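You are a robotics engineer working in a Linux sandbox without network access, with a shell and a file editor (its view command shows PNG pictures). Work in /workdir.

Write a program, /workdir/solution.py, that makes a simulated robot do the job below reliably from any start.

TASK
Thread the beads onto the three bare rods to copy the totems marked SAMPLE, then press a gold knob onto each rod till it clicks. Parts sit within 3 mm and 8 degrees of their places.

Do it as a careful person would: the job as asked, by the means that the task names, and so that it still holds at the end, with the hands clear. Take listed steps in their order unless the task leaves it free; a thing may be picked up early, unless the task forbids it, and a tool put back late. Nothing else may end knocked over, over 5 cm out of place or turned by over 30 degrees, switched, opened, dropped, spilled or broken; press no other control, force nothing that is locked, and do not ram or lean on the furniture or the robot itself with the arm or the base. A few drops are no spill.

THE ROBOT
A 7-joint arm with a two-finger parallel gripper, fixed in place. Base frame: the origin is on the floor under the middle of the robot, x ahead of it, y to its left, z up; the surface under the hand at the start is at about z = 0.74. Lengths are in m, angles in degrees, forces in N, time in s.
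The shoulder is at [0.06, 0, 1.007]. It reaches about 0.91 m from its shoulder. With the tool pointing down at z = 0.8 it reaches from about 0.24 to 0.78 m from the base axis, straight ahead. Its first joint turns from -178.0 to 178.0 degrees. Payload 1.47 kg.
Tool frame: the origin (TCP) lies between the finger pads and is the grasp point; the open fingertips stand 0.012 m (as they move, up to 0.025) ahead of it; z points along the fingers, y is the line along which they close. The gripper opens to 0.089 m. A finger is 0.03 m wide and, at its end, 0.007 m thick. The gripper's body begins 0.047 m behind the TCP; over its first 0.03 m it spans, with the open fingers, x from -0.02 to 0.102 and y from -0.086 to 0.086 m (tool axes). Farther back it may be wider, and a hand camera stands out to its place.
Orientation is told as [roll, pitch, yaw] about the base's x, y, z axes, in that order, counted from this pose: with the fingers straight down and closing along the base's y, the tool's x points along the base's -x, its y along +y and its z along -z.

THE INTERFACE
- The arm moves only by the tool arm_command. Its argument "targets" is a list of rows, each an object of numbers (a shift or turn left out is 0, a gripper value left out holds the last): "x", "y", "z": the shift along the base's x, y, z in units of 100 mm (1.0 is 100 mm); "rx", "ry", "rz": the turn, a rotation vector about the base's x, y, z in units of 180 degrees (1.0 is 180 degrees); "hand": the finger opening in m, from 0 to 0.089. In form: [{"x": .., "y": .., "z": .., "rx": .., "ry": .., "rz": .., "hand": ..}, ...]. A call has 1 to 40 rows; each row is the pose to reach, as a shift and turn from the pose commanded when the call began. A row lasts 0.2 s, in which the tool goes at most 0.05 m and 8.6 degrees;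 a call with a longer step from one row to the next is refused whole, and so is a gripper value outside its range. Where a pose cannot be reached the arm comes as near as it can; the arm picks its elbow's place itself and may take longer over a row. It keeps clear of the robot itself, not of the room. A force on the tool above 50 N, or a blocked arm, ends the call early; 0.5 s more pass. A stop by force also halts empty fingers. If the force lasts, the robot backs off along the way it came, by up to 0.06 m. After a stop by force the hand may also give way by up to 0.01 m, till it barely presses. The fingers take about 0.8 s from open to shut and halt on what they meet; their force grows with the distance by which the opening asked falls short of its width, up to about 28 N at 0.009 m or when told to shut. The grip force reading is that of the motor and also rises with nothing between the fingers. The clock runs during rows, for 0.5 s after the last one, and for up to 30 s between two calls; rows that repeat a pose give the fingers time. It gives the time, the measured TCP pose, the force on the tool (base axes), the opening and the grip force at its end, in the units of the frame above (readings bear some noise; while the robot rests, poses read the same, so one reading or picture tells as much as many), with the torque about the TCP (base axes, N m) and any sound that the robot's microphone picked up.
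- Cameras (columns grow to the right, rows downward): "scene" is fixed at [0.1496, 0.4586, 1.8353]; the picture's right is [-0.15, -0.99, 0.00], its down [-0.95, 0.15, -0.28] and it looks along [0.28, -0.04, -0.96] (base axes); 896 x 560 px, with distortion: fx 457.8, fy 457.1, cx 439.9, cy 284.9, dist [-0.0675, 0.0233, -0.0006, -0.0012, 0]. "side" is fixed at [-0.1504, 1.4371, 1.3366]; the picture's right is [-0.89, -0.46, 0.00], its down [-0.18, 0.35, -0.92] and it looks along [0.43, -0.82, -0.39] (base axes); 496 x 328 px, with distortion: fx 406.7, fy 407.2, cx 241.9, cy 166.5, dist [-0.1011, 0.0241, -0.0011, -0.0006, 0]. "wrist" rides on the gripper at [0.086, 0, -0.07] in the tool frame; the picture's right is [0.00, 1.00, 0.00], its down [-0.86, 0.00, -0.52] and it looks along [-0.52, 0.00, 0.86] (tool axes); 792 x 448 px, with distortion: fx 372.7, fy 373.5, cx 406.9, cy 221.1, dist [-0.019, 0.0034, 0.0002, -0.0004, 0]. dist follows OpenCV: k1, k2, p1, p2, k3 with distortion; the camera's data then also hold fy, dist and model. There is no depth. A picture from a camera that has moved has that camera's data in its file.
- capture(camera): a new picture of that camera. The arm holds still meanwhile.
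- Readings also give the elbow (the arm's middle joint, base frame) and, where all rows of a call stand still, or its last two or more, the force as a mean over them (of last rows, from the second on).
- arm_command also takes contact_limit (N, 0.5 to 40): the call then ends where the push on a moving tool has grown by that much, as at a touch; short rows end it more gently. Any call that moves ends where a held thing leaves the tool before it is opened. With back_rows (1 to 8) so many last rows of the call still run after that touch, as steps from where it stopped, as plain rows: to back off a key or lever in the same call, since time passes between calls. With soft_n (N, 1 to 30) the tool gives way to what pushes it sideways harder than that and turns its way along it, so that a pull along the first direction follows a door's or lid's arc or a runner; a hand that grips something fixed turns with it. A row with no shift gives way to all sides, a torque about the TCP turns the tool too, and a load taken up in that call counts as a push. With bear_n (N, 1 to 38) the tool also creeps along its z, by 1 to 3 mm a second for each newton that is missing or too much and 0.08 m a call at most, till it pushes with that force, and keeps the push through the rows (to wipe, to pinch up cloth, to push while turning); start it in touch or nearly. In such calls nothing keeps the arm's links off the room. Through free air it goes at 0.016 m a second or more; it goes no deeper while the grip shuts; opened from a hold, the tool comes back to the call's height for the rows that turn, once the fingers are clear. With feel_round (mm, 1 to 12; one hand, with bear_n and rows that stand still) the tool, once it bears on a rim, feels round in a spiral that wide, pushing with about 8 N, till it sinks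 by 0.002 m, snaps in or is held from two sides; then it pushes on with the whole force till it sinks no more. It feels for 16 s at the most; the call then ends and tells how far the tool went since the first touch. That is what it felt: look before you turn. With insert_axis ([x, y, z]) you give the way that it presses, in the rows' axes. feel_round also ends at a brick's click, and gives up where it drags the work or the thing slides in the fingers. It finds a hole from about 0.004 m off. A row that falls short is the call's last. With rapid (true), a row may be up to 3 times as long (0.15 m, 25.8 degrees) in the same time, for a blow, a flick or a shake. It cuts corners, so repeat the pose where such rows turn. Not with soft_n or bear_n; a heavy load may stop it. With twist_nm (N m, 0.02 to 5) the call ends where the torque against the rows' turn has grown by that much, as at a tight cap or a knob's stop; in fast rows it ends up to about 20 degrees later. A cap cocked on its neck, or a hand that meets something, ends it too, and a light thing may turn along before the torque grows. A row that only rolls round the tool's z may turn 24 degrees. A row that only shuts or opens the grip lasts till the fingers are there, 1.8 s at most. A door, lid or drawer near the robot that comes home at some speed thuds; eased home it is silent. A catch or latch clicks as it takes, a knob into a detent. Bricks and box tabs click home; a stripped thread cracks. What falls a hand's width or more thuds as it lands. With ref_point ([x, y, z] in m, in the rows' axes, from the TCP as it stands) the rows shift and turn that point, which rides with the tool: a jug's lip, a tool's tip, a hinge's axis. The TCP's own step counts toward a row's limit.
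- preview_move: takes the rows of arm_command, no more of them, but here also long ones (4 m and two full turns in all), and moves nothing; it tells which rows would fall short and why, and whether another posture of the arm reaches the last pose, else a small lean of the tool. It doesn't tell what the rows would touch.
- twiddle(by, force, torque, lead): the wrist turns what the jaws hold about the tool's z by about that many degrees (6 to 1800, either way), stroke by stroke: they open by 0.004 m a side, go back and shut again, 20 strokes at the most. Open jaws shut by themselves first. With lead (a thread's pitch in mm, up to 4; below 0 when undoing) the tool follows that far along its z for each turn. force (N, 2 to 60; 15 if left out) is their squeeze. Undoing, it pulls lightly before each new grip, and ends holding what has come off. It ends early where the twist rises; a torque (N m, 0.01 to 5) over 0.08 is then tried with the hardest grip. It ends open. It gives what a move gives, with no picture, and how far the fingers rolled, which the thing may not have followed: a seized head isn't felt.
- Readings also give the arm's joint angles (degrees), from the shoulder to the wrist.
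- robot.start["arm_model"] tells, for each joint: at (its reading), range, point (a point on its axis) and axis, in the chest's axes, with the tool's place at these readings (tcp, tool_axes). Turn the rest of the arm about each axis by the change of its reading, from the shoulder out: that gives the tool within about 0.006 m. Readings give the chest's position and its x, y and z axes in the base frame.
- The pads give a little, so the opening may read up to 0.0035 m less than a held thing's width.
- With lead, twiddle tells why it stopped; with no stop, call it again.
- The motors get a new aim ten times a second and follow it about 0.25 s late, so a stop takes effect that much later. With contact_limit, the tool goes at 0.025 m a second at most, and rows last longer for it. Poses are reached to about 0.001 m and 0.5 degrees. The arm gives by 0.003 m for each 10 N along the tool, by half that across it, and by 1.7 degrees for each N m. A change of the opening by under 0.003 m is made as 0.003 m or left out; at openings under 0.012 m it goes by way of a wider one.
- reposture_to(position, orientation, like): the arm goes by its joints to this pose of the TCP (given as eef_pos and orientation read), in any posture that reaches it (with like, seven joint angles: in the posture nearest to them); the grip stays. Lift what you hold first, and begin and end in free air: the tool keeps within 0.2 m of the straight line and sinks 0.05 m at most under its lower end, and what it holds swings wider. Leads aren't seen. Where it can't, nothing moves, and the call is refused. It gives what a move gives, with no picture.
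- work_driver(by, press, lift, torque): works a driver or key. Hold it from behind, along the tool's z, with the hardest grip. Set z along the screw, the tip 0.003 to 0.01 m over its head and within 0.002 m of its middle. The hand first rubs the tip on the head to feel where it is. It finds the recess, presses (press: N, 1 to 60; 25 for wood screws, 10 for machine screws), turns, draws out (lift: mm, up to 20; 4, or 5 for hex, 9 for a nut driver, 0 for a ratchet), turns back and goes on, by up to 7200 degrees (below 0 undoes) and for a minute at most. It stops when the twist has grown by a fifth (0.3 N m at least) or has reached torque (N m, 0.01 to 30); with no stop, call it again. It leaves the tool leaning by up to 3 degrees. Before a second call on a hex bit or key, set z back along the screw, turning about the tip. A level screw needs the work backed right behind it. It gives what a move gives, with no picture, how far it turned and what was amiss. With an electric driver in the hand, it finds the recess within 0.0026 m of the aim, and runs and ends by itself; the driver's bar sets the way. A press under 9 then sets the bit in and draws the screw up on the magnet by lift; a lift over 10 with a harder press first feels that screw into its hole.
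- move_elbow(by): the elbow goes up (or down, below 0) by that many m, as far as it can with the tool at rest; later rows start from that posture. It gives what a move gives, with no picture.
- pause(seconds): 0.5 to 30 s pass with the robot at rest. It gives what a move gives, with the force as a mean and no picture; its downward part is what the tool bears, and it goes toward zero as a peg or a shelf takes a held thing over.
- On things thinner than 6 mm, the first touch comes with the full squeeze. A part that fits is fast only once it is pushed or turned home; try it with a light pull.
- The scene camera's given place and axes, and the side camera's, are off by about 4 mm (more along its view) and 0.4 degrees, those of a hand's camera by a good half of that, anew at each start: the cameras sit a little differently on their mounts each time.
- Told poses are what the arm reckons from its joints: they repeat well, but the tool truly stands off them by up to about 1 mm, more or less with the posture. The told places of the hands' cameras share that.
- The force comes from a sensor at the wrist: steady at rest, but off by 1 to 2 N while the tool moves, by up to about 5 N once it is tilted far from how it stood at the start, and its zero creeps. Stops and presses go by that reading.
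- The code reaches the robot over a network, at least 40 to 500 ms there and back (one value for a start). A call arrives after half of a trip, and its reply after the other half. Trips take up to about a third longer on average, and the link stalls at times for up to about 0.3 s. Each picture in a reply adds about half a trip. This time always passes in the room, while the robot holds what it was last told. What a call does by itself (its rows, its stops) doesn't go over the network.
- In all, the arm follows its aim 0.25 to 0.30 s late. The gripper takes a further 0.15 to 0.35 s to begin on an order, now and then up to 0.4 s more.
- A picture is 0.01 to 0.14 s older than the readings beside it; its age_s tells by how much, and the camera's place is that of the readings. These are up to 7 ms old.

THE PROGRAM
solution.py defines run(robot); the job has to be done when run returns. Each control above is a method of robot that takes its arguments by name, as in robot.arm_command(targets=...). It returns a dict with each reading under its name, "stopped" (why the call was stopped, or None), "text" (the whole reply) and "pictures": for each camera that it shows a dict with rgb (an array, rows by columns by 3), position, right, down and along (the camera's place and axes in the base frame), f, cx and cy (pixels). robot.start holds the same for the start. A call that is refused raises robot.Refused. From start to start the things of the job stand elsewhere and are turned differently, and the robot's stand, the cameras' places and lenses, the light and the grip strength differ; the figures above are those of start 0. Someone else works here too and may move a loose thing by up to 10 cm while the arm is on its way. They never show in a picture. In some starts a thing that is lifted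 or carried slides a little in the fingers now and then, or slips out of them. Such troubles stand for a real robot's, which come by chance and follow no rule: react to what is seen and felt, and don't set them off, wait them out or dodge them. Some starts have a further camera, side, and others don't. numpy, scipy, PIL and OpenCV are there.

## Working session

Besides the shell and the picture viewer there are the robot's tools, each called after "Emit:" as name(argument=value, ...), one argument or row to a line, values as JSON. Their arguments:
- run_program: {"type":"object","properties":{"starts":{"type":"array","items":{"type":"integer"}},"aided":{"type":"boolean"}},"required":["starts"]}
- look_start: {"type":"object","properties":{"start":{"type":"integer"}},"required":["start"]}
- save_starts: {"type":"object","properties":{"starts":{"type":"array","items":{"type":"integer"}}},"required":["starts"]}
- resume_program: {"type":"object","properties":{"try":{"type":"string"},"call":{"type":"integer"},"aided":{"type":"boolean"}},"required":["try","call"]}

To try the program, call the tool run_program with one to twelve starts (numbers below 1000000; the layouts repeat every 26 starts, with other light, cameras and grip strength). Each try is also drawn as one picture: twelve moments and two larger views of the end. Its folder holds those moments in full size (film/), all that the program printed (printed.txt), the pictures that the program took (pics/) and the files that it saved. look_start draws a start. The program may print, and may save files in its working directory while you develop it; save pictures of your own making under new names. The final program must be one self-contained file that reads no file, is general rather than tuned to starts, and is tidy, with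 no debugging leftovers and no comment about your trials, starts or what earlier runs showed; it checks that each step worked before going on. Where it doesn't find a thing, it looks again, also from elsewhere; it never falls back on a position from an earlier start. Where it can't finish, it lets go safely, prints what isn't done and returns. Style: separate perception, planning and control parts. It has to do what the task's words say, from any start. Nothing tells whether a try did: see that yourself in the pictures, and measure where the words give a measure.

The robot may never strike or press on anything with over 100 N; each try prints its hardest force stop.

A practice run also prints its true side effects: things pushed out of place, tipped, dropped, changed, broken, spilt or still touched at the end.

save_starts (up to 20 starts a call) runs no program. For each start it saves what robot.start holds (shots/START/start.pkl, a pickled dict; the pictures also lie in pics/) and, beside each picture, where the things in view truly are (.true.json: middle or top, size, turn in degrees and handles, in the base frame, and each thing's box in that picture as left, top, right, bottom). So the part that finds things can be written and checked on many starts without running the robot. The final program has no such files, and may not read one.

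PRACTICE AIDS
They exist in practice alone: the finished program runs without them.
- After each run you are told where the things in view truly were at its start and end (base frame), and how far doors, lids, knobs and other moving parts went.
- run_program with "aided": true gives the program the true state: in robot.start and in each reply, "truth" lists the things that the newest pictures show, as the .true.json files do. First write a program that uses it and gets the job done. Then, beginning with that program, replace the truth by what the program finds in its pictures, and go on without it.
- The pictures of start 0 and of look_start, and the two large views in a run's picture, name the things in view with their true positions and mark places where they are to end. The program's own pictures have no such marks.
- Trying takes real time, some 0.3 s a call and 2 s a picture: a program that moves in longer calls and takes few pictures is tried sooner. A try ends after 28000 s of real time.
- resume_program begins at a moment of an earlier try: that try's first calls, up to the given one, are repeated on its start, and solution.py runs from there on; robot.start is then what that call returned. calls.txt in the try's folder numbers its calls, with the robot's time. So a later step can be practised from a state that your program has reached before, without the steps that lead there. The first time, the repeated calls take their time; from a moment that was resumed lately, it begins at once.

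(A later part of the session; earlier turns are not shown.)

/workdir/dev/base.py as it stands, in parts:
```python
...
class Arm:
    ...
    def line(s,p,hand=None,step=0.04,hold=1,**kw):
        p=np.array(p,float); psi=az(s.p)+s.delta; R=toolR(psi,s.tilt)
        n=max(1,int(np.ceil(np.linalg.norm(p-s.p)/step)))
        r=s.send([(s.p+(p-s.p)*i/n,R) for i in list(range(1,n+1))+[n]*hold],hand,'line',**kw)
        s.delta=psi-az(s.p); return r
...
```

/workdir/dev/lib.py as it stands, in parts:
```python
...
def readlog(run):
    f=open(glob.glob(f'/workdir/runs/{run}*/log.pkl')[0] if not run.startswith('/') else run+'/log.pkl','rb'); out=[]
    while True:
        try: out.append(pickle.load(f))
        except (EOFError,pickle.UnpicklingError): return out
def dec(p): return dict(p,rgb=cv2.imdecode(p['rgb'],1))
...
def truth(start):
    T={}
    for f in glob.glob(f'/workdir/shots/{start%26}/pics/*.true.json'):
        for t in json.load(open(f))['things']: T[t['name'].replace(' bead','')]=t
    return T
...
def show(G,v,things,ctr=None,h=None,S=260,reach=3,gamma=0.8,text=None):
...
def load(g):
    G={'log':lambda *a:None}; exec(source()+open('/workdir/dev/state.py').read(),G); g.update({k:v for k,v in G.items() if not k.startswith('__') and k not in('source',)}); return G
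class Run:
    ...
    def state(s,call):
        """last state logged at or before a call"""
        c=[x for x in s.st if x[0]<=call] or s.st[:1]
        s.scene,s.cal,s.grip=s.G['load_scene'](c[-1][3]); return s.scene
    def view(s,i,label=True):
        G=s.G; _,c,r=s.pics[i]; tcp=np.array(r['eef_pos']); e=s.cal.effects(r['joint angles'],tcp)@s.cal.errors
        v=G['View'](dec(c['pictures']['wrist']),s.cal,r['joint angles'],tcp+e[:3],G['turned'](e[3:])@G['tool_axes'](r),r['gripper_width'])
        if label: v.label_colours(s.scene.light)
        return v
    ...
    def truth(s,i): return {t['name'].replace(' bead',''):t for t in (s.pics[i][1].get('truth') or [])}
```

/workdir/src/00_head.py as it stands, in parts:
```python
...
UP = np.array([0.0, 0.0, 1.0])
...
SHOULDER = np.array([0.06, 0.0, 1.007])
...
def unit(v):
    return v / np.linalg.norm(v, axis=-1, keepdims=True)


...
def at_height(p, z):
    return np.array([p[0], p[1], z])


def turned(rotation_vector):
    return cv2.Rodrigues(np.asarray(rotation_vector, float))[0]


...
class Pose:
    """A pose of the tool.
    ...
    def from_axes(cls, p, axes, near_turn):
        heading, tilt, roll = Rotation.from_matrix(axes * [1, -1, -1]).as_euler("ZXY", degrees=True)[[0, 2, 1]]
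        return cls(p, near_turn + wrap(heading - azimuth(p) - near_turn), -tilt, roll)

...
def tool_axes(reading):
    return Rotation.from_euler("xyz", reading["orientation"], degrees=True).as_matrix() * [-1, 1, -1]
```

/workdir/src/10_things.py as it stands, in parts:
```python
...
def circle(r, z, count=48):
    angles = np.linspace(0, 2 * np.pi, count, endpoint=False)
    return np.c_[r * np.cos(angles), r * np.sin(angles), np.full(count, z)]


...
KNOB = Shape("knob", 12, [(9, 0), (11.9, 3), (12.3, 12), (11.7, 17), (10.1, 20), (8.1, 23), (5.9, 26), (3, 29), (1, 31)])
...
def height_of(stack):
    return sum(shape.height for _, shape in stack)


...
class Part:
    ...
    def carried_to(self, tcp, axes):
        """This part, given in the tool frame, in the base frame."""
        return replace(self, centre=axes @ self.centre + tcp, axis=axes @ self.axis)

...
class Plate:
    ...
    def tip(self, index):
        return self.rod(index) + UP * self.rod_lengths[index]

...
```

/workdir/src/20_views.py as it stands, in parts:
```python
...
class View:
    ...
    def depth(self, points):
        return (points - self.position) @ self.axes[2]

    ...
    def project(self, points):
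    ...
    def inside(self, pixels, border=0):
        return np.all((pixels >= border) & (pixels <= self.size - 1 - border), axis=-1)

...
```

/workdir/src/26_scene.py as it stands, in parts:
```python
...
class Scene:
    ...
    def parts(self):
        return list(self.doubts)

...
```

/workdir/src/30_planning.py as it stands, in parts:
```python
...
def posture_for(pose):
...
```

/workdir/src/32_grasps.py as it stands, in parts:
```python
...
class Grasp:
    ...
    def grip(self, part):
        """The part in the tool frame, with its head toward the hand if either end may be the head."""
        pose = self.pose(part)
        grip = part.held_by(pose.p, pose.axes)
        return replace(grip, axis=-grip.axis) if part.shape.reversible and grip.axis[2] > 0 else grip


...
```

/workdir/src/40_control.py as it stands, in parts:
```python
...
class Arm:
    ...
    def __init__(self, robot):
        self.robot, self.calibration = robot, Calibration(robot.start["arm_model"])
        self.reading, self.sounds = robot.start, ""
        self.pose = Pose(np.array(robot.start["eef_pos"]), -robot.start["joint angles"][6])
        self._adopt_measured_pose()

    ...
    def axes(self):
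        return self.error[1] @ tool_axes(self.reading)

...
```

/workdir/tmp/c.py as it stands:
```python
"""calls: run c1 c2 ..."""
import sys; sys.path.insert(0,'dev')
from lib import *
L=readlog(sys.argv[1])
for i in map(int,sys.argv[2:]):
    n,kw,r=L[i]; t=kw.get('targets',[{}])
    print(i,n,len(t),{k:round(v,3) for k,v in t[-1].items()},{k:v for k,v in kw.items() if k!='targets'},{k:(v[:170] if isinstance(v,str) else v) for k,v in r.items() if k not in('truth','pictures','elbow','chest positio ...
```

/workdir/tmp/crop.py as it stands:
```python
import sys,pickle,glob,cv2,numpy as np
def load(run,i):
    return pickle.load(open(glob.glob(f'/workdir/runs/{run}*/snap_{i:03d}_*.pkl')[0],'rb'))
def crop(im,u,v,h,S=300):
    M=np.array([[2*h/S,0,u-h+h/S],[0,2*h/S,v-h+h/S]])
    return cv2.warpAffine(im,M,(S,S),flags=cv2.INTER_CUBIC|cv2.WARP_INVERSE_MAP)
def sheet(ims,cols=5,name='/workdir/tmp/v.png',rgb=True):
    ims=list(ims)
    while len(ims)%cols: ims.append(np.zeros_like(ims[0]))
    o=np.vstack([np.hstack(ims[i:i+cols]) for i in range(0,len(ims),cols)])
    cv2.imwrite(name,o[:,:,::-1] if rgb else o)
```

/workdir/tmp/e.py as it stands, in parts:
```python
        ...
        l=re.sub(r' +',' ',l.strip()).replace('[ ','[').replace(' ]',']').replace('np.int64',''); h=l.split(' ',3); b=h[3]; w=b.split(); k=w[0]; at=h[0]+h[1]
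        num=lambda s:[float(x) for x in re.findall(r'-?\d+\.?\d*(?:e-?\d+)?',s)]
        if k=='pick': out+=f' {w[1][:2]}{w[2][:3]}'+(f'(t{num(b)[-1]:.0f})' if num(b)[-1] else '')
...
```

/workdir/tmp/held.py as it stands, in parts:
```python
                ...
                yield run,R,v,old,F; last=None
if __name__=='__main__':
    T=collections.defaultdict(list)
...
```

View /workdir/tmp/v.png

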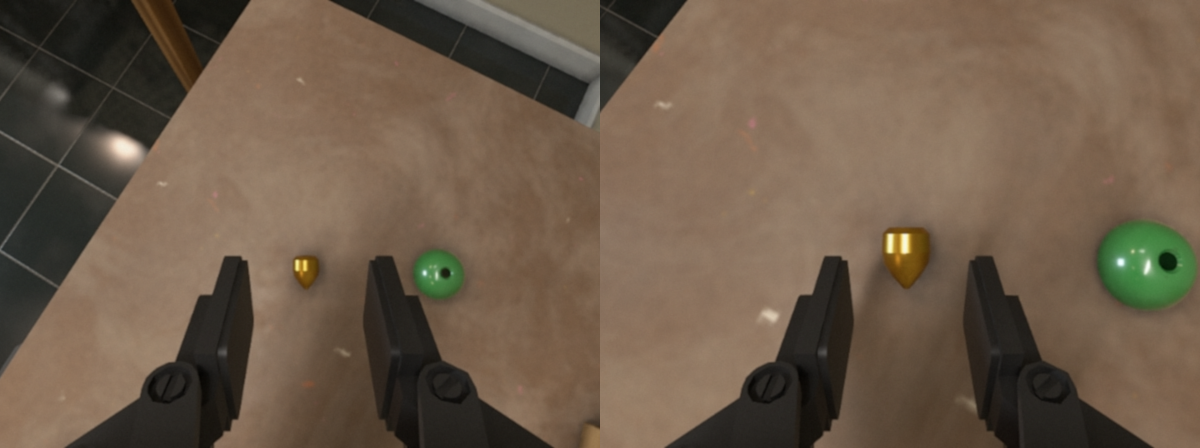

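```bash
cd /workdir && cat > tmp/a.py <<'E'
import sys; sys.path.insert(0,'dev')
from lib import *
G=load(globals())
def joints(model,q):
    P,A=np.array(model['point']),np.array(model['axis']); P+=SHOULDER-P[0]
    for j,ch in enumerate(np.radians(np.subtract(q,model['at']))):
        t=turned(A[j]*ch).T; P[j:],A[j:]=(P[j:]-P[j])@t+P[j],A[j:]@t
    return P,A
if __name__=='__main__':
  R=Run(G,'019_start109'); s=R.state(373); model=R.L[0][2]['arm_model']
  for c in (369,371,373,374,381,476,483):
    n,kw,r=R.L[c]
    if 'joint angles' not in r: continue
    P,A=joints(model,r['joint angles']); pose=Pose.from_axes(np.array(r['eef_pos']),tool_axes(r),0); po=posture_for(pose)
    def gap(e,w):
        link=e-w; pts=np.array([s.base.tip(i) for i in range(3)]); sh=np.clip((pts-w)@link/(link@link),0,1)[:,None]; return np.linalg.norm(pts-w-sh*link,axis=1),sh.ravel()
    print(c,r['joint angles'],'elbow',np.array(r['elbow']),po.elbow,'wrist',P[5],po.wrist,'gaps',*gap(P[3],P[5]),gap(po.elbow,po.wrist)[0])
  for run in glob.glob('runs/01[5-9]*'):
    L=readlog(run.split('/')[-1]); print(run,[(i,k) for i,(n,kw,r) in enumerate(L) for k in r if 'leant' in k or 'hit' in k][:4],set(k for n,kw,r in L for k in r if 'hardest' in k))
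E
python3 tmp/a.py
```

```text
369 [17.8, 40.5, 45.6, 80.5, 13.8, 51.8, -75.0] elbow [0.257 0.102 1.206] [0.1942 0.1531 1.2242] wrist [0.4322 0.4028 1.1594] [0.4232 0.4144 1.1731] gaps [0.266  0.2572 0.3021] [0.     0.1509 0.3443] [0.281  0.2775 0.3301]
371 [19.2, 53.7, 43.0, 86.6, 11.8, 37.1, -84.2] elbow [0.2931 0.1191 1.1488] [0.2166 0.1866 1.1781] wrist [0.4293 0.4101 1.0085] [0.4208 0.4297 1.0279] gaps [0.1175 0.1335 0.1977] [0.     0.147  0.3167] [0.1421 0.1681 0.2415]
373 [21.3, 57.4, 42.1, 84.4, 10.8, 36.0, -85.3] elbow [0.2971 0.13   1.1321] [0.2207 0.1976 1.1612] wrist [0.4265 0.4205 0.9833] [0.4185 0.4408 1.0029] gaps [0.0967 0.1201 0.1857] [0.     0.1931 0.3609] [0.1237 0.1588 0.2337]
374 [23.8, 61.3, 41.5, 81.1, 9.9, 33.7, -85.9] elbow [0.298 0.143 1.113] [0.2223 0.2085 1.1441] wrist [0.4225 0.4343 0.961 ] [0.4137 0.4544 0.9822] gaps [0.0841 0.1124 0.1781] [0.0215 0.2485 0.4162] [0.1146 0.1563 0.2313]
381 [24.1, 60.6, 40.8, 81.9, 11.1, 32.9, -86.2] elbow [0.2971 0.1441 1.116 ] [0.2215 0.2081 1.1457] wrist [0.42   0.4335 0.9611] [0.4119 0.4536 0.9819] gaps [0.0844 0.1136 0.1797] [0.0151 0.2419 0.4084] [0.1142 0.1565 0.2316]
476 [27.0, 59.5, 36.7, 81.8, 17.1, 34.1, -89.8] elbow [0.29   0.152  1.1199] [0.2216 0.2103 1.1421] wrist [0.4161 0.4366 0.9566] [0.4096 0.4549 0.9742] gaps [0.0835 0.1164 0.1839] [0.0173 0.2417 0.4026] [0.1098 0.1543 0.2295]
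runs/018_start100 [] set()
runs/019_start109 [(374, 'the forearm leant on something, up to 33 N'), (375, 'the forearm leant on something, up to 32 N'), (381, 'the forearm leant on something, up to 35 N'), (382, 'the forearm leant on something, up to 32 N')] {'hardest press of base, trunk or arm so far'}
runs/016_start52 [] set()
runs/015_start47 [] set()
runs/018_start56 [] set()
runs/016_start74 [] set()
runs/019_start106 [] set()
runs/019_start86 [] set()
runs/016_start55 [] set()
runs/018_start86 [] set()
runs/019_start105 [] set()
runs/019_start110 [] set()
runs/019_start81 [] set()
runs/017_start74 [] set()
runs/018_start81 [] set()
runs/016_start60 [] set()
```

View /workdir/runs/019_start109/film.png

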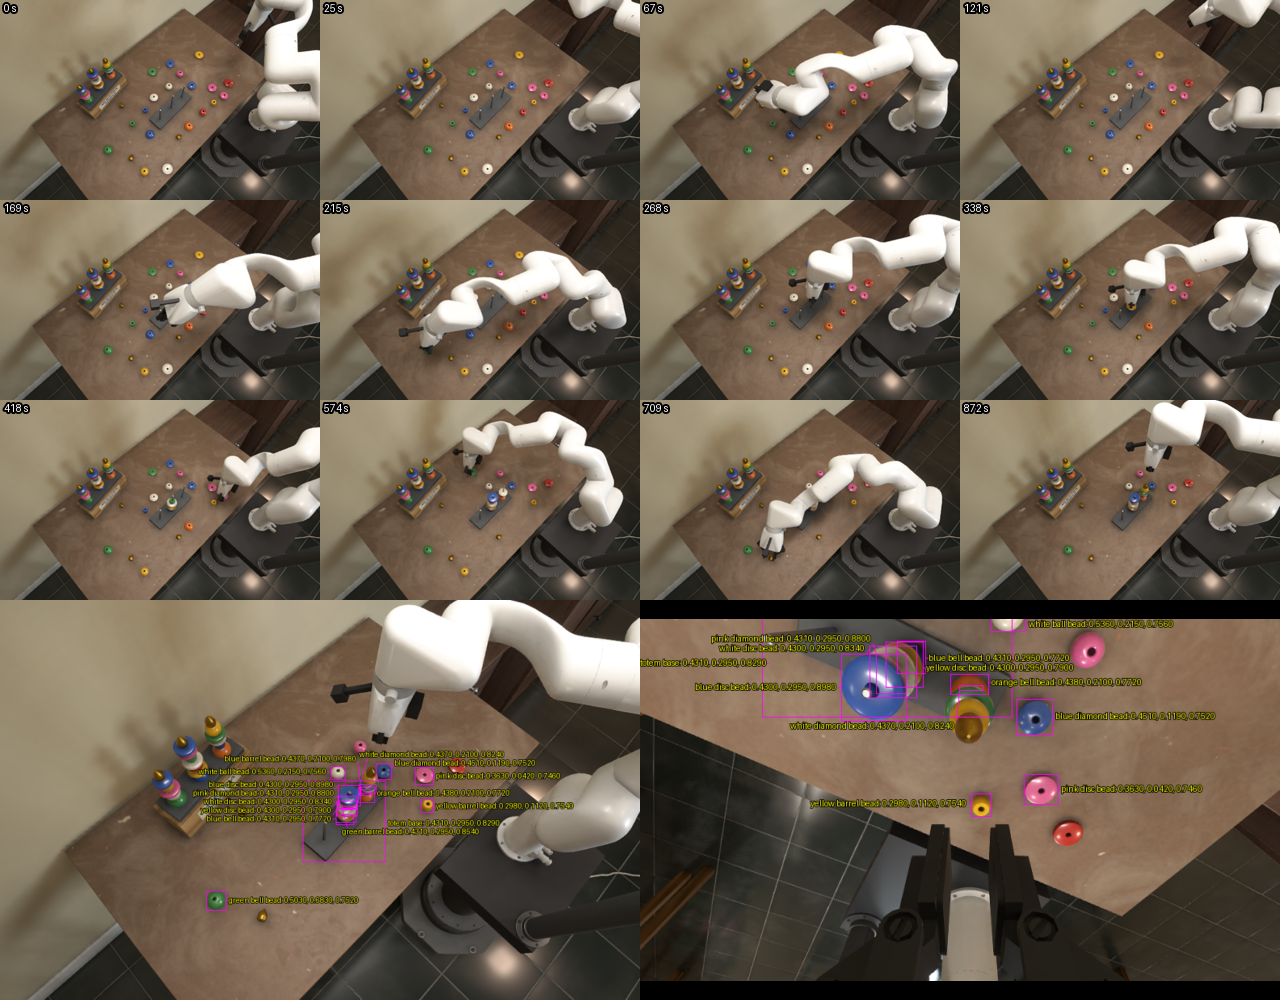

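```bash
cd /workdir && cat > tmp/b.py <<'E'
import sys; sys.path.insert(0,'dev'); sys.path.insert(0,'tmp')
from lib import *
G=load(globals())
from a import joints
for run in sorted(glob.glob('runs/01[89]*')):
    run=run.split('/')[-1]; R=Run(G,run)
    if not R.st: continue
    model=R.L[0][2]['arm_model']; out=[]; dev=[]
    for c,(n,kw,r) in enumerate(R.L):
        if 'joint angles' not in r or c<25: continue
        s=R.state(c); P,A=joints(model,r['joint angles']); pose=Pose.from_axes(np.array(r['eef_pos']),tool_axes(r),0); po=posture_for(pose)
        pts=np.array([s.base.tip(i) for i in range(3)]+[s.sample.tip(i)+UP*(height_of(s.sample.stacks[i])+0.03) for i in range(3)])
        def gap(e,w):
            link=e-w; sh=np.clip((pts-w)@link/(link@link),0,1)[:,None]; return np.linalg.norm(pts-w-sh*link,axis=1).min()
        out.append((round(gap(P[3],P[5]),3),round(gap(po.elbow,po.wrist),3),c)); dev.append((np.linalg.norm(P[3]-po.elbow),np.linalg.norm(P[5]-po.wrist)))
    dev=np.array(dev); print(run,sorted(out)[0],'elbow dev',np.percentile(dev[:,0],[50,80,95,100]).round(3),'wrist',np.percentile(dev[:,1],[50,95,100]).round(3),sum(n=='reposture_to' for n,_,_ in R.L))
E
python3 tmp/b.py; grep -A14 "^c465 .*held" runs/019_start105/dev.txt | cut -c1-110;  grep -A22 "^c35[0-9] .*held" runs/019_start106/dev.txt | cut -c1-110
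```

```text
018_start100 (np.float64(0.12), np.float64(0.126), 61) elbow dev [0.018 0.029 0.045 0.267] wrist [0.006 0.015 0.066] 4
018_start56 (np.float64(0.103), np.float64(0.101), 355) elbow dev [0.013 0.031 0.061 0.105] wrist [0.003 0.016 0.029] 4
018_start86 (np.float64(0.13), np.float64(0.187), 516) elbow dev [0.008 0.012 0.045 0.264] wrist [0.002 0.014 0.07 ] 4
019_start105 (np.float64(0.1), np.float64(0.098), 226) elbow dev [0.014 0.032 0.05  0.1  ] wrist [0.003 0.012 0.019] 0
019_start106 (np.float64(0.103), np.float64(0.1), 164) elbow dev [0.046 0.076 0.091 0.22 ] wrist [0.011 0.023 0.047] 5
019_start109 (np.float64(0.083), np.float64(0.11), 476) elbow dev [0.027 0.08  0.102 0.111] wrist [0.007 0.028 0.03 ] 6
019_start110 (np.float64(0.113), np.float64(0.117), 229) elbow dev [0.023 0.043 0.071 0.15 ] wrist [0.006 0.02  0.033] 3
019_start81 (np.float64(0.093), np.float64(0.098), 460) elbow dev [0.037 0.048 0.08  0.106] wrist [0.01  0.023 0.031] 2
019_start86 (np.float64(0.156), np.float64(0.158), 317) elbow dev [0.011 0.027 0.045 0.087] wrist [0.003 0.013 0.03 ] 0
c465 p91 t753 held 0.43 0.39 -2.625
c465 p91 t753 base [1.9 0.6] 0.504
c465 p91 t753 line up 1 turn 105 tilt -69.0 depth 0.007 fit 0.15 off 4.396 0.281
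c467 p91 t755 step -0.669 [-0.1673 -0.2281 -0.7   ]
c468 p91 t756 step 0.2 [0.2 0.8 2.4]
c469 p91 t757 step 0.301 [0.4 1.3 4.5]
c470 p91 t758 step 0.267 [-0.2 -0.9  4.2]
c471 p91 t759 step 0.267 [-0.  -1.   4.1]
c472 p91 t760 step 0.57 [0.  1.3 5.9]
c473 p91 t760 step 0.57 [0.  1.2 6. ]
c474 p91 t761 step 0.535 [-1.  -1.3  5.9]
c475 p91 t762 step 0.535 [-0.9 -1.2  5.9]
c476 p91 t763 step 1.07 [-0.3  1.   5.9]
c477 p91 t764 step 1.07 [-0.2  0.9  5.7]
c478 p91 t765 step 1.067 [-1.3 -1.8  4. ]
```

```bash
cd /workdir && cat > tmp/b.py <<'E'
import sys; sys.path.insert(0,'dev'); sys.path.insert(0,'tmp')
from lib import *
G=load(globals())
ims=[]
for run,c,p in (('019_start105',465,91),('019_start106',425,85),('019_start106',355,77)):
    R=Run(G,run); c=R.pics[p][0]; s=R.state(c); v=R.view(p); part=R.grip.carried_to(v.tcp,v.tool_axes)
    t=R.truth(p).get('totem base'); print(run,c,s.base.centre,s.base.heading,t and (t['centre'],t['yaw']),v.position,v.axes[2])
    ims.append(show(G,v,[part,s.base],ctr=np.array([400,224]),h=224,S=620))
sheet(ims[:2],2)
E
python3 tmp/b.py; grep  "^c3[456][0-9] " runs/019_start106/dev.txt | cut -c1-90 | head -24
```

```text
019_start105 465 [0.2717 0.4813 0.76  ] 314.15347403417445 ([0.269, 0.481, 0.829], -45.0) [0.1511 0.4996 0.9112] [ 0.973  -0.1478  0.1775]
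019_start106 425 [0.3348 0.4833 0.76  ] 314.629538170185 ([0.339, 0.481, 0.829], -45.0) [0.5038 0.3717 0.8866] [-0.9022  0.3935  0.1767]
019_start106 344 [0.3364 0.4816 0.76  ] 314.8909974667772 ([0.34, 0.481, 0.829], -45.0) [0.4606 0.4464 0.9476] [-0.9569  0.2559 -0.137 ]
c340 p76 t639 gripped [0.13   0.5194 0.7523] 0.025 [-0.9  0.9 -1. ]
c344 p77 t647 held 0.25 0.43 -1.04
c344 p77 t647 base [-1.2973  0.7183] 0.366
c344 p77 t647 line up 1 turn -75 tilt -51.0 depth 0.007 fit 0.254 off 1.331 1.4
c346 p77 t650 step -1.217 [-0.1421 -0.2446 -0.2   ]
c347 p77 t651 step -1.251 [ 0.1 -1.2  3.2]
c348 p77 t652 step -1.15 [-0.3 -1.8  4.8]
c349 p77 t652 step -1.154 [-0.1  1.8  4. ]
c350 p77 t653 step -1.052 [-0.2 -1.2  4.6]
c351 p77 t654 step -1.052 [-0.1 -1.6  4.8]
c352 p77 t655 step -0.553 [-0.6  0.8  5.2]
c353 p77 t656 step -0.553 [-0.6  0.8  5.2]
c354 p77 t657 step -0.286 [-1.2 -0.7  6.1]
c355 p77 t658 step 0.346 [-0.4 -0.3  4.1]
c356 p77 t659 step 0.447 [-0.4 -0.5  4.2]
c357 p77 t660 step 0.813 [-1.3 -1.   5.5]
c358 p77 t661 step 0.913 [-1.2 -0.7  5.2]
c359 p77 t662 step 1.146 [-0.6 -0.6  5.3]
c360 p77 t663 step 2.711 [1.7 2.8 2.9]
c361 p77 t664 step 3.479 [0.6 1.  3.6]
c362 p77 t665 step 3.58 [0.2 0.9 3.3]
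c363 p77 t666 step 5.148 [ 0.2 -1.1  2.9]
c364 p77 t667 step 5.147 [0.5 0.5 3.3]
c365 p77 t668 step 5.115 [-0.2 -1.9  5.4]
```

View /workdir/tmp/v.png

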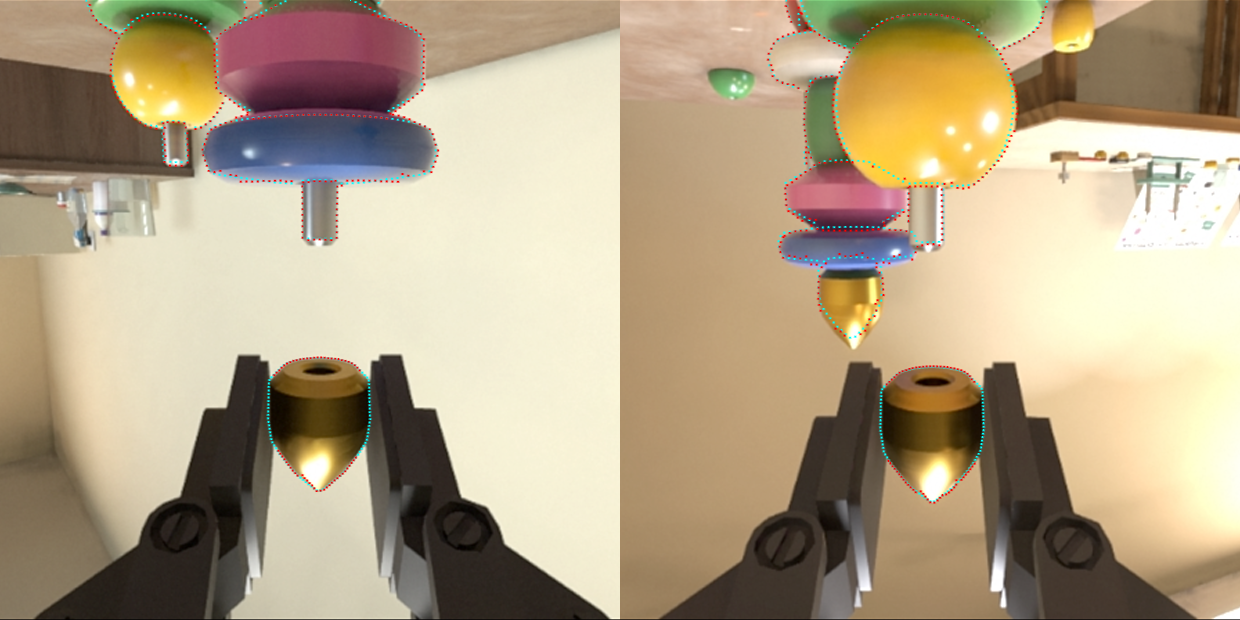

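```bash
cd /workdir && cat > tmp/b.py <<'E'
import sys; sys.path.insert(0,'dev'); sys.path.insert(0,'tmp')
from lib import *
G=load(globals())
ims=[]
for run in ('019_start106','019_start105','019_start110','019_start81','018_start56','018_start100'):
    R=Run(G,run); n=0
    for p in range(75,len(R.pics)):
        c=R.pics[p][0]; s=R.state(c); v=R.view(p,False)
        for i in range(3):
            if s.base.stacks[i] and s.base.stacks[i][-1][1] is KNOB:
                k=s.base.parts(i)[-1]; b=s.base.parts(i)[-2]
                if abs(unit(v.position-k.centre)[2])<0.3 and v.inside(v.project(k.cloud)).all() and v.depth(k.centre)<0.25 and n<2:
                    ims.append(show(G,v,[k,b],S=300,text=f'{run[-3:]} {p} rod {i}')); n+=1
sheet(ims[:8],4)
E
python3 tmp/b.py
```

```text
(no output)
```

View /workdir/tmp/v.png

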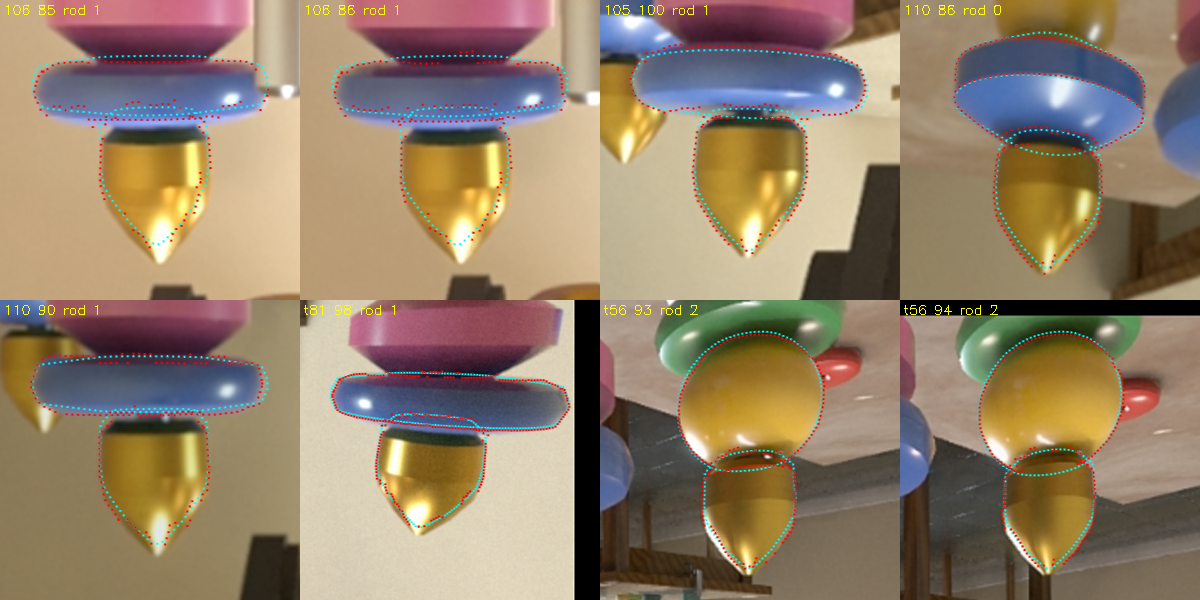

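```bash
cd /workdir && cat > tmp/b.py <<'E'
import sys; sys.path.insert(0,'dev'); sys.path.insert(0,'tmp')
from lib import *
G=load(globals())
import re
num=lambda s:[float(x) for x in re.findall(r'-?\d+\.?\d*(?:e-?\d+)?',s.replace('int64',''))]
for run in sorted(glob.glob('runs/01[789]*')):
    run=run.split('/')[-1]; R=Run(G,run); lines=[l.split(' ',3) for l in open(f'runs/{run}/dev.txt')]; knob=False
    for i,l in enumerate(lines):
        b=l[3]
        if b.startswith('pick'): knob='knob' in b; first=True
        if knob and b.startswith('held') and first:
            first=False; c=int(l[0][1:]); p=int(l[1][1:]); h=num(b); bs=num(lines[i+1][3]); lu=num(lines[i+2][3])
            end=[m[3] for m in lines[i:] if m[3].startswith(('entered','NOT IN'))][0]
            s=R.state(c); v=R.view(p,False); ah=unit(at_height(-v.axes[2],0)); t=R.truth(p).get('totem base')
            sh=np.r_[bs[:2],0]; d=(np.array(t['centre'])-s.base.centre)@ah*1000 if t else np.nan
            print(run[-3:],c,f'tilt {lu[2]:.0f} held {h[0]:.2f} {h[1]:.2f} knob ahead {-h[2]:.1f} base ahead {sh@ah:.1f} left {sh@np.cross(UP,ah):.1f} m {bs[2]:.2f} truth-base {d:.1f} ->',end.strip())
E
python3 tmp/b.py
```

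```text
100 420 tilt -45 held 0.20 0.31 knob ahead 1.9 base ahead -0.6 left -0.7 m 0.55 truth-base 0.8 -> entered 5 [-0.6 -0.1]
100 456 tilt -51 held 0.24 0.40 knob ahead 1.9 base ahead -0.0 left -0.3 m 0.58 truth-base 1.5 -> entered 4 [0.8 0.3]
100 505 tilt -51 held 0.33 0.40 knob ahead 3.4 base ahead -0.9 left 0.5 m 0.70 truth-base -0.1 -> entered 4 [-0.4  0.1]
t56 403 tilt -51 held 0.38 0.57 knob ahead -0.1 base ahead -0.1 left -0.2 m 0.68 truth-base 0.5 -> entered 6 [1.4 0.5]
t56 437 tilt -51 held 0.27 0.40 knob ahead 1.5 base ahead 0.3 left -0.2 m 0.61 truth-base 0.2 -> entered 5 [1.4 0.3]
t56 485 tilt -57 held 0.48 0.54 knob ahead 1.9 base ahead -0.6 left -0.2 m 0.67 truth-base 0.9 -> entered 4 [0.9 0.8]
t86 447 tilt -51 held 0.17 0.39 knob ahead -0.6 base ahead -0.3 left 0.3 m 0.59 truth-base -0.1 -> entered 6 [ 0.9 -0.7]
t86 523 tilt -51 held 0.62 0.41 knob ahead 1.5 base ahead 0.0 left -0.5 m 0.60 truth-base 0.1 -> entered 5 [ 0.8 -0.4]
105 413 tilt -63 held 0.37 0.44 knob ahead 2.4 base ahead 0.1 left -0.1 m 0.89 truth-base 0.9 -> entered 6 [0.3 1.3]
105 465 tilt -69 held 0.43 0.39 knob ahead 2.6 base ahead -1.8 left -0.9 m 0.50 truth-base 2.6 -> NOT IN 2.567
105 554 tilt -51 held 0.23 0.44 knob ahead 1.1 base ahead -0.1 left -0.4 m 0.71 truth-base -0.9 -> entered 4 [-0.6 -0.3]
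106 344 tilt -51 held 0.25 0.43 knob ahead 1.0 base ahead -1.4 left 0.4 m 0.37 truth-base 3.7 -> NOT IN 5.115
106 425 tilt -69 held 0.26 0.38 knob ahead 1.2 base ahead -3.8 left 1.3 m 0.93 truth-base 4.7 -> NOT IN -0.268
109 490 tilt 0 held 0.42 0.55 knob ahead 2.5 base ahead 0.6 left -0.6 m 1.39 truth-base -6.1 -> entered 5 [-0.5  0.5]
110 410 tilt -51 held 0.39 0.42 knob ahead 2.3 base ahead -1.1 left 0.2 m 0.73 truth-base -0.2 -> entered 4 [0.3 0. ]
110 442 tilt -51 held 0.35 0.52 knob ahead 1.8 base ahead -1.0 left -0.2 m 0.61 truth-base 1.3 -> entered 5 [ 0.6 -0.1]
110 475 tilt -63 held 0.31 0.47 knob ahead 1.2 base ahead -0.7 left -0.2 m 0.71 truth-base 1.7 -> entered 5 [1.2 0. ]
t81 418 tilt -57 held 0.31 0.46 knob ahead 1.6 base ahead -0.8 left -1.2 m 0.63 truth-base 1.1 -> entered 4 [0.6 0.8]
t81 475 tilt -51 held 0.28 0.48 knob ahead 0.9 base ahead -0.7 left -0.5 m 0.62 truth-base 0.4 -> entered 4 [ 0.2 -0.3]
t81 524 tilt -69 held 0.31 0.54 knob ahead 0.8 base ahead 0.1 left -0.2 m 0.46 truth-base -0.4 -> entered 5 [1.1 0.2]
t86 409 tilt -51 held 0.29 0.36 knob ahead 2.7 base ahead 0.5 left -0.8 m 0.46 truth-base -1.1 -> entered 4 [-0.5 -0. ]
t86 440 tilt -51 held 0.10 0.34 knob ahead -0.1 base ahead 0.1 left -0.3 m 0.47 truth-base -0.2 -> entered 4 [0.6 0.3]
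t86 488 tilt -51 held 0.20 0.40 knob ahead -0.6 base ahead -0.0 left -0.2 m 0.71 truth-base 0.2 -> entered 6 [1.9 0.4]
```

```bash
cd /workdir && grep "^c5[2-5][0-9] " runs/019_start105/dev.txt | cut -c1-130 | head -12; python3 tmp/c.py 019_start105 547 548 549 550 551 552 | cut -c1-640;  python3 tmp/c.py 019_start86 424 425 426 427 428 | cut -c1-500
```

```text
c524 p95 t815 HEARD snap
c524 p95 t816 pressed [ 0.5 -0.  -2.6] [-0.3 -2.1 17.6]
c525 p95 t816 STOPPED stopped in row 2: the held thing left the tool; the commanded pose is now the measured one
c526 p95 t818 pick gold knob [-0.0454  0.7569  0.7523] turn 16.121 tilt 20
c533 p97 t830 gripped [-0.0459  0.7579  0.7523] 0.025 [1.  0.6 0.5]
c534 p97 t831 put down [0.0523 0.5399 0.7702] turn 75.0 tilt 20
c540 p97 t843 pick gold knob [0.0463 0.5415 0.7522] turn -107.039 tilt 48
c547 p99 t858 gripped [0.0474 0.5444 0.7523] 0.025 [-2.3 -0.7 -1.2]
c549 p99 t860 STOPPED stopped in row 6: the arm was blocked (arm near the robot's body); the commanded pose is now the measured on
c549 p99 t862 TROUBLE stopped in row 6: the arm was blocked (arm near the robot's body); the commanded pose is now the measured on
c551 p99 t863 STOPPED stopped in row 1: the arm was blocked (arm near the robot's body); the commanded pose is now the measured on
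c554 p100 t869 held 0.23 0.44 -1.078
547 arm_command 1 {'hand': 0.0} {} {'eef_pos': [0.0346, 0.5477, 0.7702], 'orientation': [0.1, 48.1, 167.0], 'ft_force': [-2.3, -0.7, -1.2], 'mean force': [-2.26, -0.67, -1.22], 'gripper_width': 0.0249, 'joint angles': [103.3, 50.4, 7.2, 82.3, -44.8, 82.9, 142.8], "joints allow a turn about the tool's z of": [30.0, -320.0]}
548 arm_command 4 {'x': -0.258, 'y': 0.058, 'z': 0.593, 'rx': 0.0, 'ry': 0.0, 'rz': 0.0} {} {'eef_pos': [0.0088, 0.5532, 0.8297], 'orientation': [-0.1, 48.0, 166.9], 'ft_force': [-2.0, -0.6, -1.6], 'gripper_width': 0.0249, 'joint angles': [105.5, 47.0, 8.1, 78.1, -43.0, 89.8, 139.7], "joints allow a turn about the tool's z of": [20.0, -320.0]}
549 arm_command 21 {'x': 3.402, 'y': -1.338, 'z': 2.111, 'rx': 0.075, 'ry': 0.545, 'rz': 0.042} {} {'stopped': "stopped in row 6: the arm was blocked (arm near the robot's body); the commanded pose is now the measured one", 'eef_pos': [0.0069, 0.5537, 0.9813], 'orientation': [-1.2, 47.5, 166.4], 'ft_force': [-3.6, -0.3, 1.0], 'gripper_width': 0.0249, 'joint angles': [107.1, 37.1, 8.0, 70.2, -42.3, 103.0, 129.4], "joints allow a turn about the tool's z of": [0.0, -310.0], 'stops so far': 1, 'stopped in row 6': "the arm was blocked (arm near the robot's body); the commanded pose is now the measured one"}
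550 arm_command 4 {'x': 0.0, 'y': 0.0, 'z': 0.5, 'rx': 0.0, 'ry': 0.0, 'rz': -0.0} {} {'eef_pos': [0.008, 0.5526, 1.0246], 'orientation': [-0.2, 47.8, 167.0], 'ft_force': [-2.3, -0.3, -1.8], 'gripper_width': 0.0249, 'joint angles': [108.0, 36.8, 7.5, 64.1, -42.8, 108.6, 124.9], "joints allow a turn about the tool's z of": [0.0, -310.0], 'stops so far': 1}
551 arm_command 1 {'x': -0.011, 'y': 0.011, 'z': 0.067, 'rx': 0.004, 'ry': 0.001, 'rz': 0.001} {} {'stopped': "stopped in row 1: the arm was blocked (arm near the robot's body); the commanded pose is now the measured one", 'eef_pos': [0.008, 0.5526, 1.0248], 'orientation': [-0.2, 47.7, 167.0], 'ft_force': [-2.4, -0.2, -1.8], 'gripper_width': 0.0249, 'joint angles': [108.0, 36.8, 7.6, 64.2, -42.8, 108.6, 124.9], "joints allow a turn about the tool's z of": [0.0, -310.0], 'stops so far': 2, 'stopped in row 1': "the arm was blocked (arm near the robot's body); the commanded pose is now the measured one"}
552 arm_command 16 {'x': 3.409, 'y': -1.333, 'z': -0.343, 'rx': 0.074, 'ry': 0.544, 'rz': 0.042} {} {'eef_pos': [0.3486, 0.4193, 0.9905], 'orientation': [0.1, -50.8, 177.3], 'ft_force': [4.1, 0.5, 0.9], 'gripper_width': 0.0249, 'joint angles': [37.6, 37.4, 2.4, 68.6, 32.9, 112.1, 44.6], "joints allow a turn about the tool's z of": [140.0, -270.0], 'stops so far': 2}
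424 arm_command 1 {'x': 0.01, 'y': 0.001, 'z': -0.025} {} {'eef_pos': [0.789, 0.2701, 0.9273], 'orientation': [-0.1, 24.1, -159.6], 'ft_force': [-3.8, -0.8, 4.9], 'gripper_width': 0.0173, 'joint angles': [32.0, 51.9, -21.9, 57.6, 22.0, 49.5, -9.7], "joints allow a turn about the tool's z of": [190.0, -180.0]}
425 arm_command 1 {'x': -0.008, 'y': -0.004, 'z': -0.025} {} {'eef_pos': [0.7891, 0.2701, 0.927], 'orientation': [-0.1, 24.3, -159.6], 'ft_force': [-3.2, -1.1, 6.5], 'gripper_width': 0.0173, 'joint angles': [32.1, 51.8, -21.8, 58.0, 22.0, 49.1, -9.7], "joints allow a turn about the tool's z of": [190.0, -180.0]}
426 arm_command 1 {'x': -0.007, 'y': -0.005, 'z': -0.025} {} {'eef_pos': [0.7886, 0.2698, 0.9263], 'orientation': [-0.3, 24.8, -159.6], 'ft_force': [-1.6, -0.3, 8.2], 'gripper_width': 0.0173, 'joint angles': [32.3, 51.1, -21.7, 59.6, 22.3, 47.8, -10.1], "joints allow a turn about the tool's z of": [190.0, -180.0]}
427 arm_command 1 {'x': 0.004, 'y': 0.001, 'z': -0.025} {} {'stopped': 'stopped in row 1: the held thing left the tool; the commanded pose is now the measured one', 'eef_pos': [0.7876, 0.2691, 0.9263], 'orientation': [-0.2, 24.3, -159.6], 'ft_force': [-3.3, -1.0, 3.2], 'gripper_width': 0.0156, 'joint angles': [32.3, 51.1, -21.7, 59.3, 21.9, 48.5, -9.8], "joints allow a turn about the tool's z of": [190.0, -180.0], 'heard': 'snap', 'stopped in row 1': 'the held thing left the tool; the commanded 
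428 arm_command 2 {'x': 0.009, 'y': 0.01, 'z': 0.305, 'rx': -0.001, 'ry': 0.001, 'rz': -0.001} {} {'stopped': 'stopped in row 2: the held thing left the tool; the commanded pose is now the measured one', 'eef_pos': [0.7893, 0.2707, 0.9541], 'orientation': [0.4, 23.9, -159.4], 'ft_force': [-0.6, 0.1, -0.2], 'gripper_width': 0.0156, 'joint angles': [31.6, 51.4, -22.1, 53.9, 20.6, 53.6, -8.4], "joints allow a turn about the tool's z of": [190.0, -180.0], 'stopped in row 2': 'the held thing left the
```

```bash
cd /workdir && cat > tmp/b.py <<'E'
import sys; sys.path.insert(0,'dev'); sys.path.insert(0,'tmp')
from lib import *
G=load(globals())
from a import joints
out=[]
for run in sorted(glob.glob('runs/01[5-9]*')):
    run=run.split('/')[-1]; L=readlog(run); model=L[0][2]['arm_model']
    for c,(n,kw,r) in enumerate(L):
        if 'joint angles' not in r: continue
        q=r['joint angles']; al=r.get("joints allow a turn about the tool's z of")
        if al and q[5]>85 and (al[0]<175-q[6]-25 and al[0]< 175+q[6]-25 or -al[1]<175-abs(q[6])-25): out.append((run[-3:],c,q[4:],al))
        elif q[5]>100 and abs(q[6])>100: out.append(('ok',run[-3:],c,q[4:],al))
print(len(out))
for o in out[::max(1,len(out)//45)]: print(o)
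E
python3 tmp/b.py
```

```text
31
('ok', 't47', 512, [-45.8, 110.4, 131.2], [50.0, -310.0])
('ok', 't52', 307, [-39.6, 110.6, 122.3], None)
('ok', 't60', 289, [-32.1, 108.4, 137.2], [40.0, -320.0])
('ok', 't86', 404, [-30.5, 111.1, 133.3], [50.0, -320.0])
('ok', 't86', 488, [24.9, 113.9, -137.5], [320.0, -40.0])
('ok', 't86', 497, [24.4, 100.8, -139.1], [330.0, -40.0])
('105', 411, [-43.7, 109.4, -58.2], [60.0, -120.0])
('105', 412, [-42.7, 105.7, -53.8], [60.0, -120.0])
('105', 414, [-42.5, 104.1, -51.6], [60.0, -130.0])
('105', 415, [-42.5, 104.0, -51.5], [60.0, -130.0])
('105', 416, [-42.5, 103.9, -51.3], [60.0, -130.0])
('105', 417, [-42.5, 104.0, -51.2], [60.0, -130.0])
('105', 418, [-42.5, 103.9, -51.2], [60.0, -130.0])
('105', 419, [-42.4, 103.5, -50.9], [60.0, -130.0])
('105', 420, [-42.4, 103.5, -50.8], [60.0, -130.0])
('105', 421, [-42.4, 103.4, -50.7], [60.0, -130.0])
('105', 422, [-42.4, 103.4, -50.7], [60.0, -130.0])
('105', 423, [-43.6, 107.3, -54.9], [60.0, -120.0])
('105', 541, [-41.2, 105.9, 127.9], [0.0, -310.0])
('105', 549, [-42.3, 103.0, 129.4], [0.0, -310.0])
('105', 550, [-42.8, 108.6, 124.9], [0.0, -310.0])
('105', 551, [-42.8, 108.6, 124.9], [0.0, -310.0])
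('ok', '106', 334, [-47.7, 121.3, 143.4], [30.0, -320.0])
('ok', '106', 336, [-47.3, 112.8, 153.1], [20.0, -330.0])
('ok', '106', 338, [-47.4, 108.1, 155.2], [20.0, -330.0])
('ok', '106', 339, [-47.6, 103.4, 157.2], [20.0, -340.0])
('ok', '106', 340, [-47.6, 103.4, 157.2], [20.0, -340.0])
('ok', '106', 341, [-46.3, 111.9, 152.6], [20.0, -330.0])
('ok', '109', 1, [31.4, 101.5, 127.0], [90.0, -340.0])
('110', 407, [-11.1, 92.4, -70.6], [10.0, -110.0])
('ok', 't86', 398, [-28.3, 112.8, 133.5], [50.0, -320.0])
```

```bash
cd /workdir && ls runs/019_start105/film; python3 - <<'E'
import sys; sys.path.insert(0,'dev')
from lib import *
L=readlog('019_start105'); print({k:(v['position'],v['along']) for k,v in L[0][2]['pictures'].items()}); print(L[549][2]['elbow'])
fs=sorted(glob.glob('runs/019_start105/film/*.png')); ims=[cv2.resize(cv2.imread(f),(600,375)) for f in (fs[0],fs[-1])]
P=L[0][2]['pictures']; ims+=[cv2.resize(dec(P[k])['rgb'][:,:,::-1],(600,375)) for k in P if k!='wrist']
sheet(ims,2,rgb=False)
E
```

```text
00_0s.png
01_22s.png
02_91s.png
03_117s.png
04_169s.png
05_214s.png
06_297s.png
07_371s.png
08_512s.png
09_632s.png
10_826s.png
11_896s.png
{'scene': (array([0.0727, 0.4974, 1.8711]), array([ 0.1998,  0.0021, -0.9798])), 'wrist': (array([-0.1973,  0.4108,  1.0898]), array([ 0.5191, -0.0015, -0.8547])), 'side': (array([ 0.7879, -0.3403,  1.2898]), array([-0.5426,  0.7026, -0.4603]))}
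[-0.011, 0.2071, 1.209]
```

View /workdir/tmp/v.png

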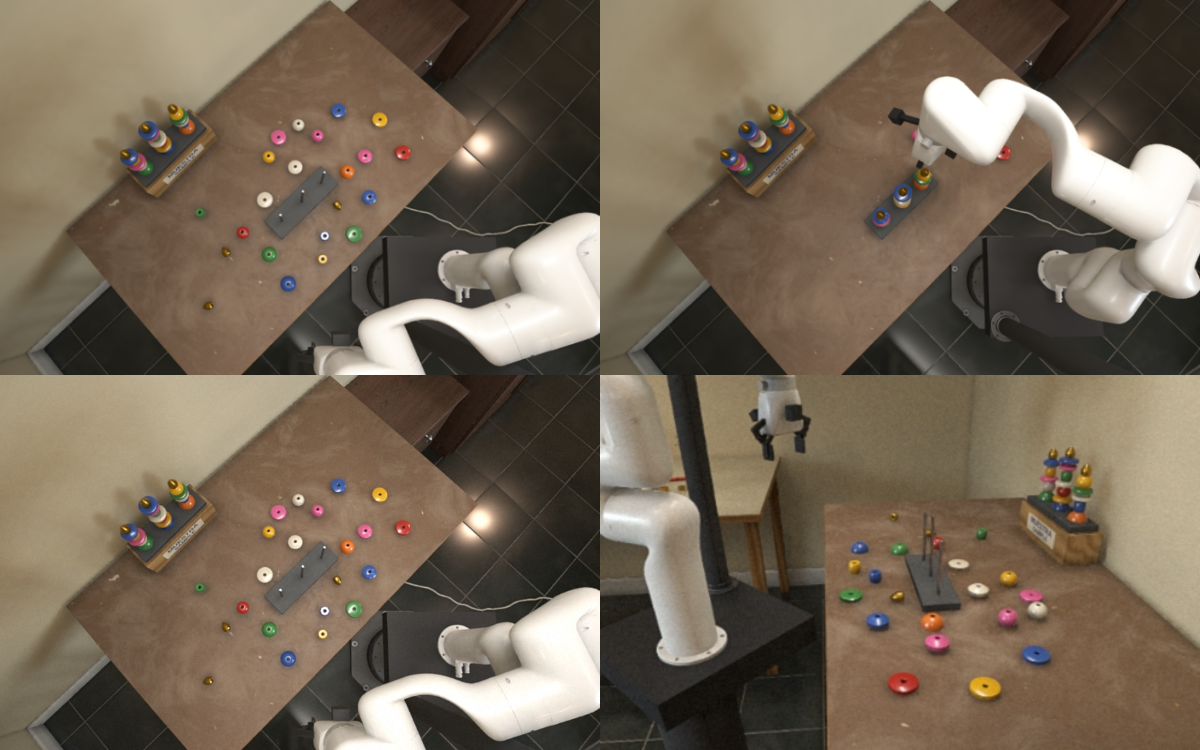

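```bash
cd /workdir && python3 - <<'E'
import sys; sys.path.insert(0,'dev')
from lib import *
ims=[]
for st in (0,1,2,3,4,5,8,13,21,22):
    d=pickle.load(open(f'shots/{st}/start.pkl','rb')); p=d['pictures']['scene']
    A=np.array([p['right'],p['down'],p['along']]); K=np.array([[p['f'],0,p['cx']],[0,p.get('fy',p['f']),p['cy']],[0,0,1]])
    xs=np.linspace(0.3,-0.3,240); g=np.array([[x,y,0.74] for x in xs for y in xs])
    uv=cv2.projectPoints((g-p['position'])@A.T,np.zeros(3),np.zeros(3),K,np.array(p['dist'],float))[0].reshape(240,240,2).astype(np.float32)
    im=cv2.remap((255*(p['rgb']/255.)**0.6).astype(np.uint8),uv,None,cv2.INTER_LINEAR)
    for k in range(0,241,40): cv2.line(im,(k,0),(k,6),(255,255,0)); cv2.line(im,(0,k),(6,k),(255,255,0))
    cv2.circle(im,(120,96),3,(255,0,0),-1); cv2.putText(im,f'{st} {p["position"][1]:.2f}',(8,20),0,0.5,(255,255,0)); ims.append(im)
sheet(ims,5)
E
```

```text
(no output)
```

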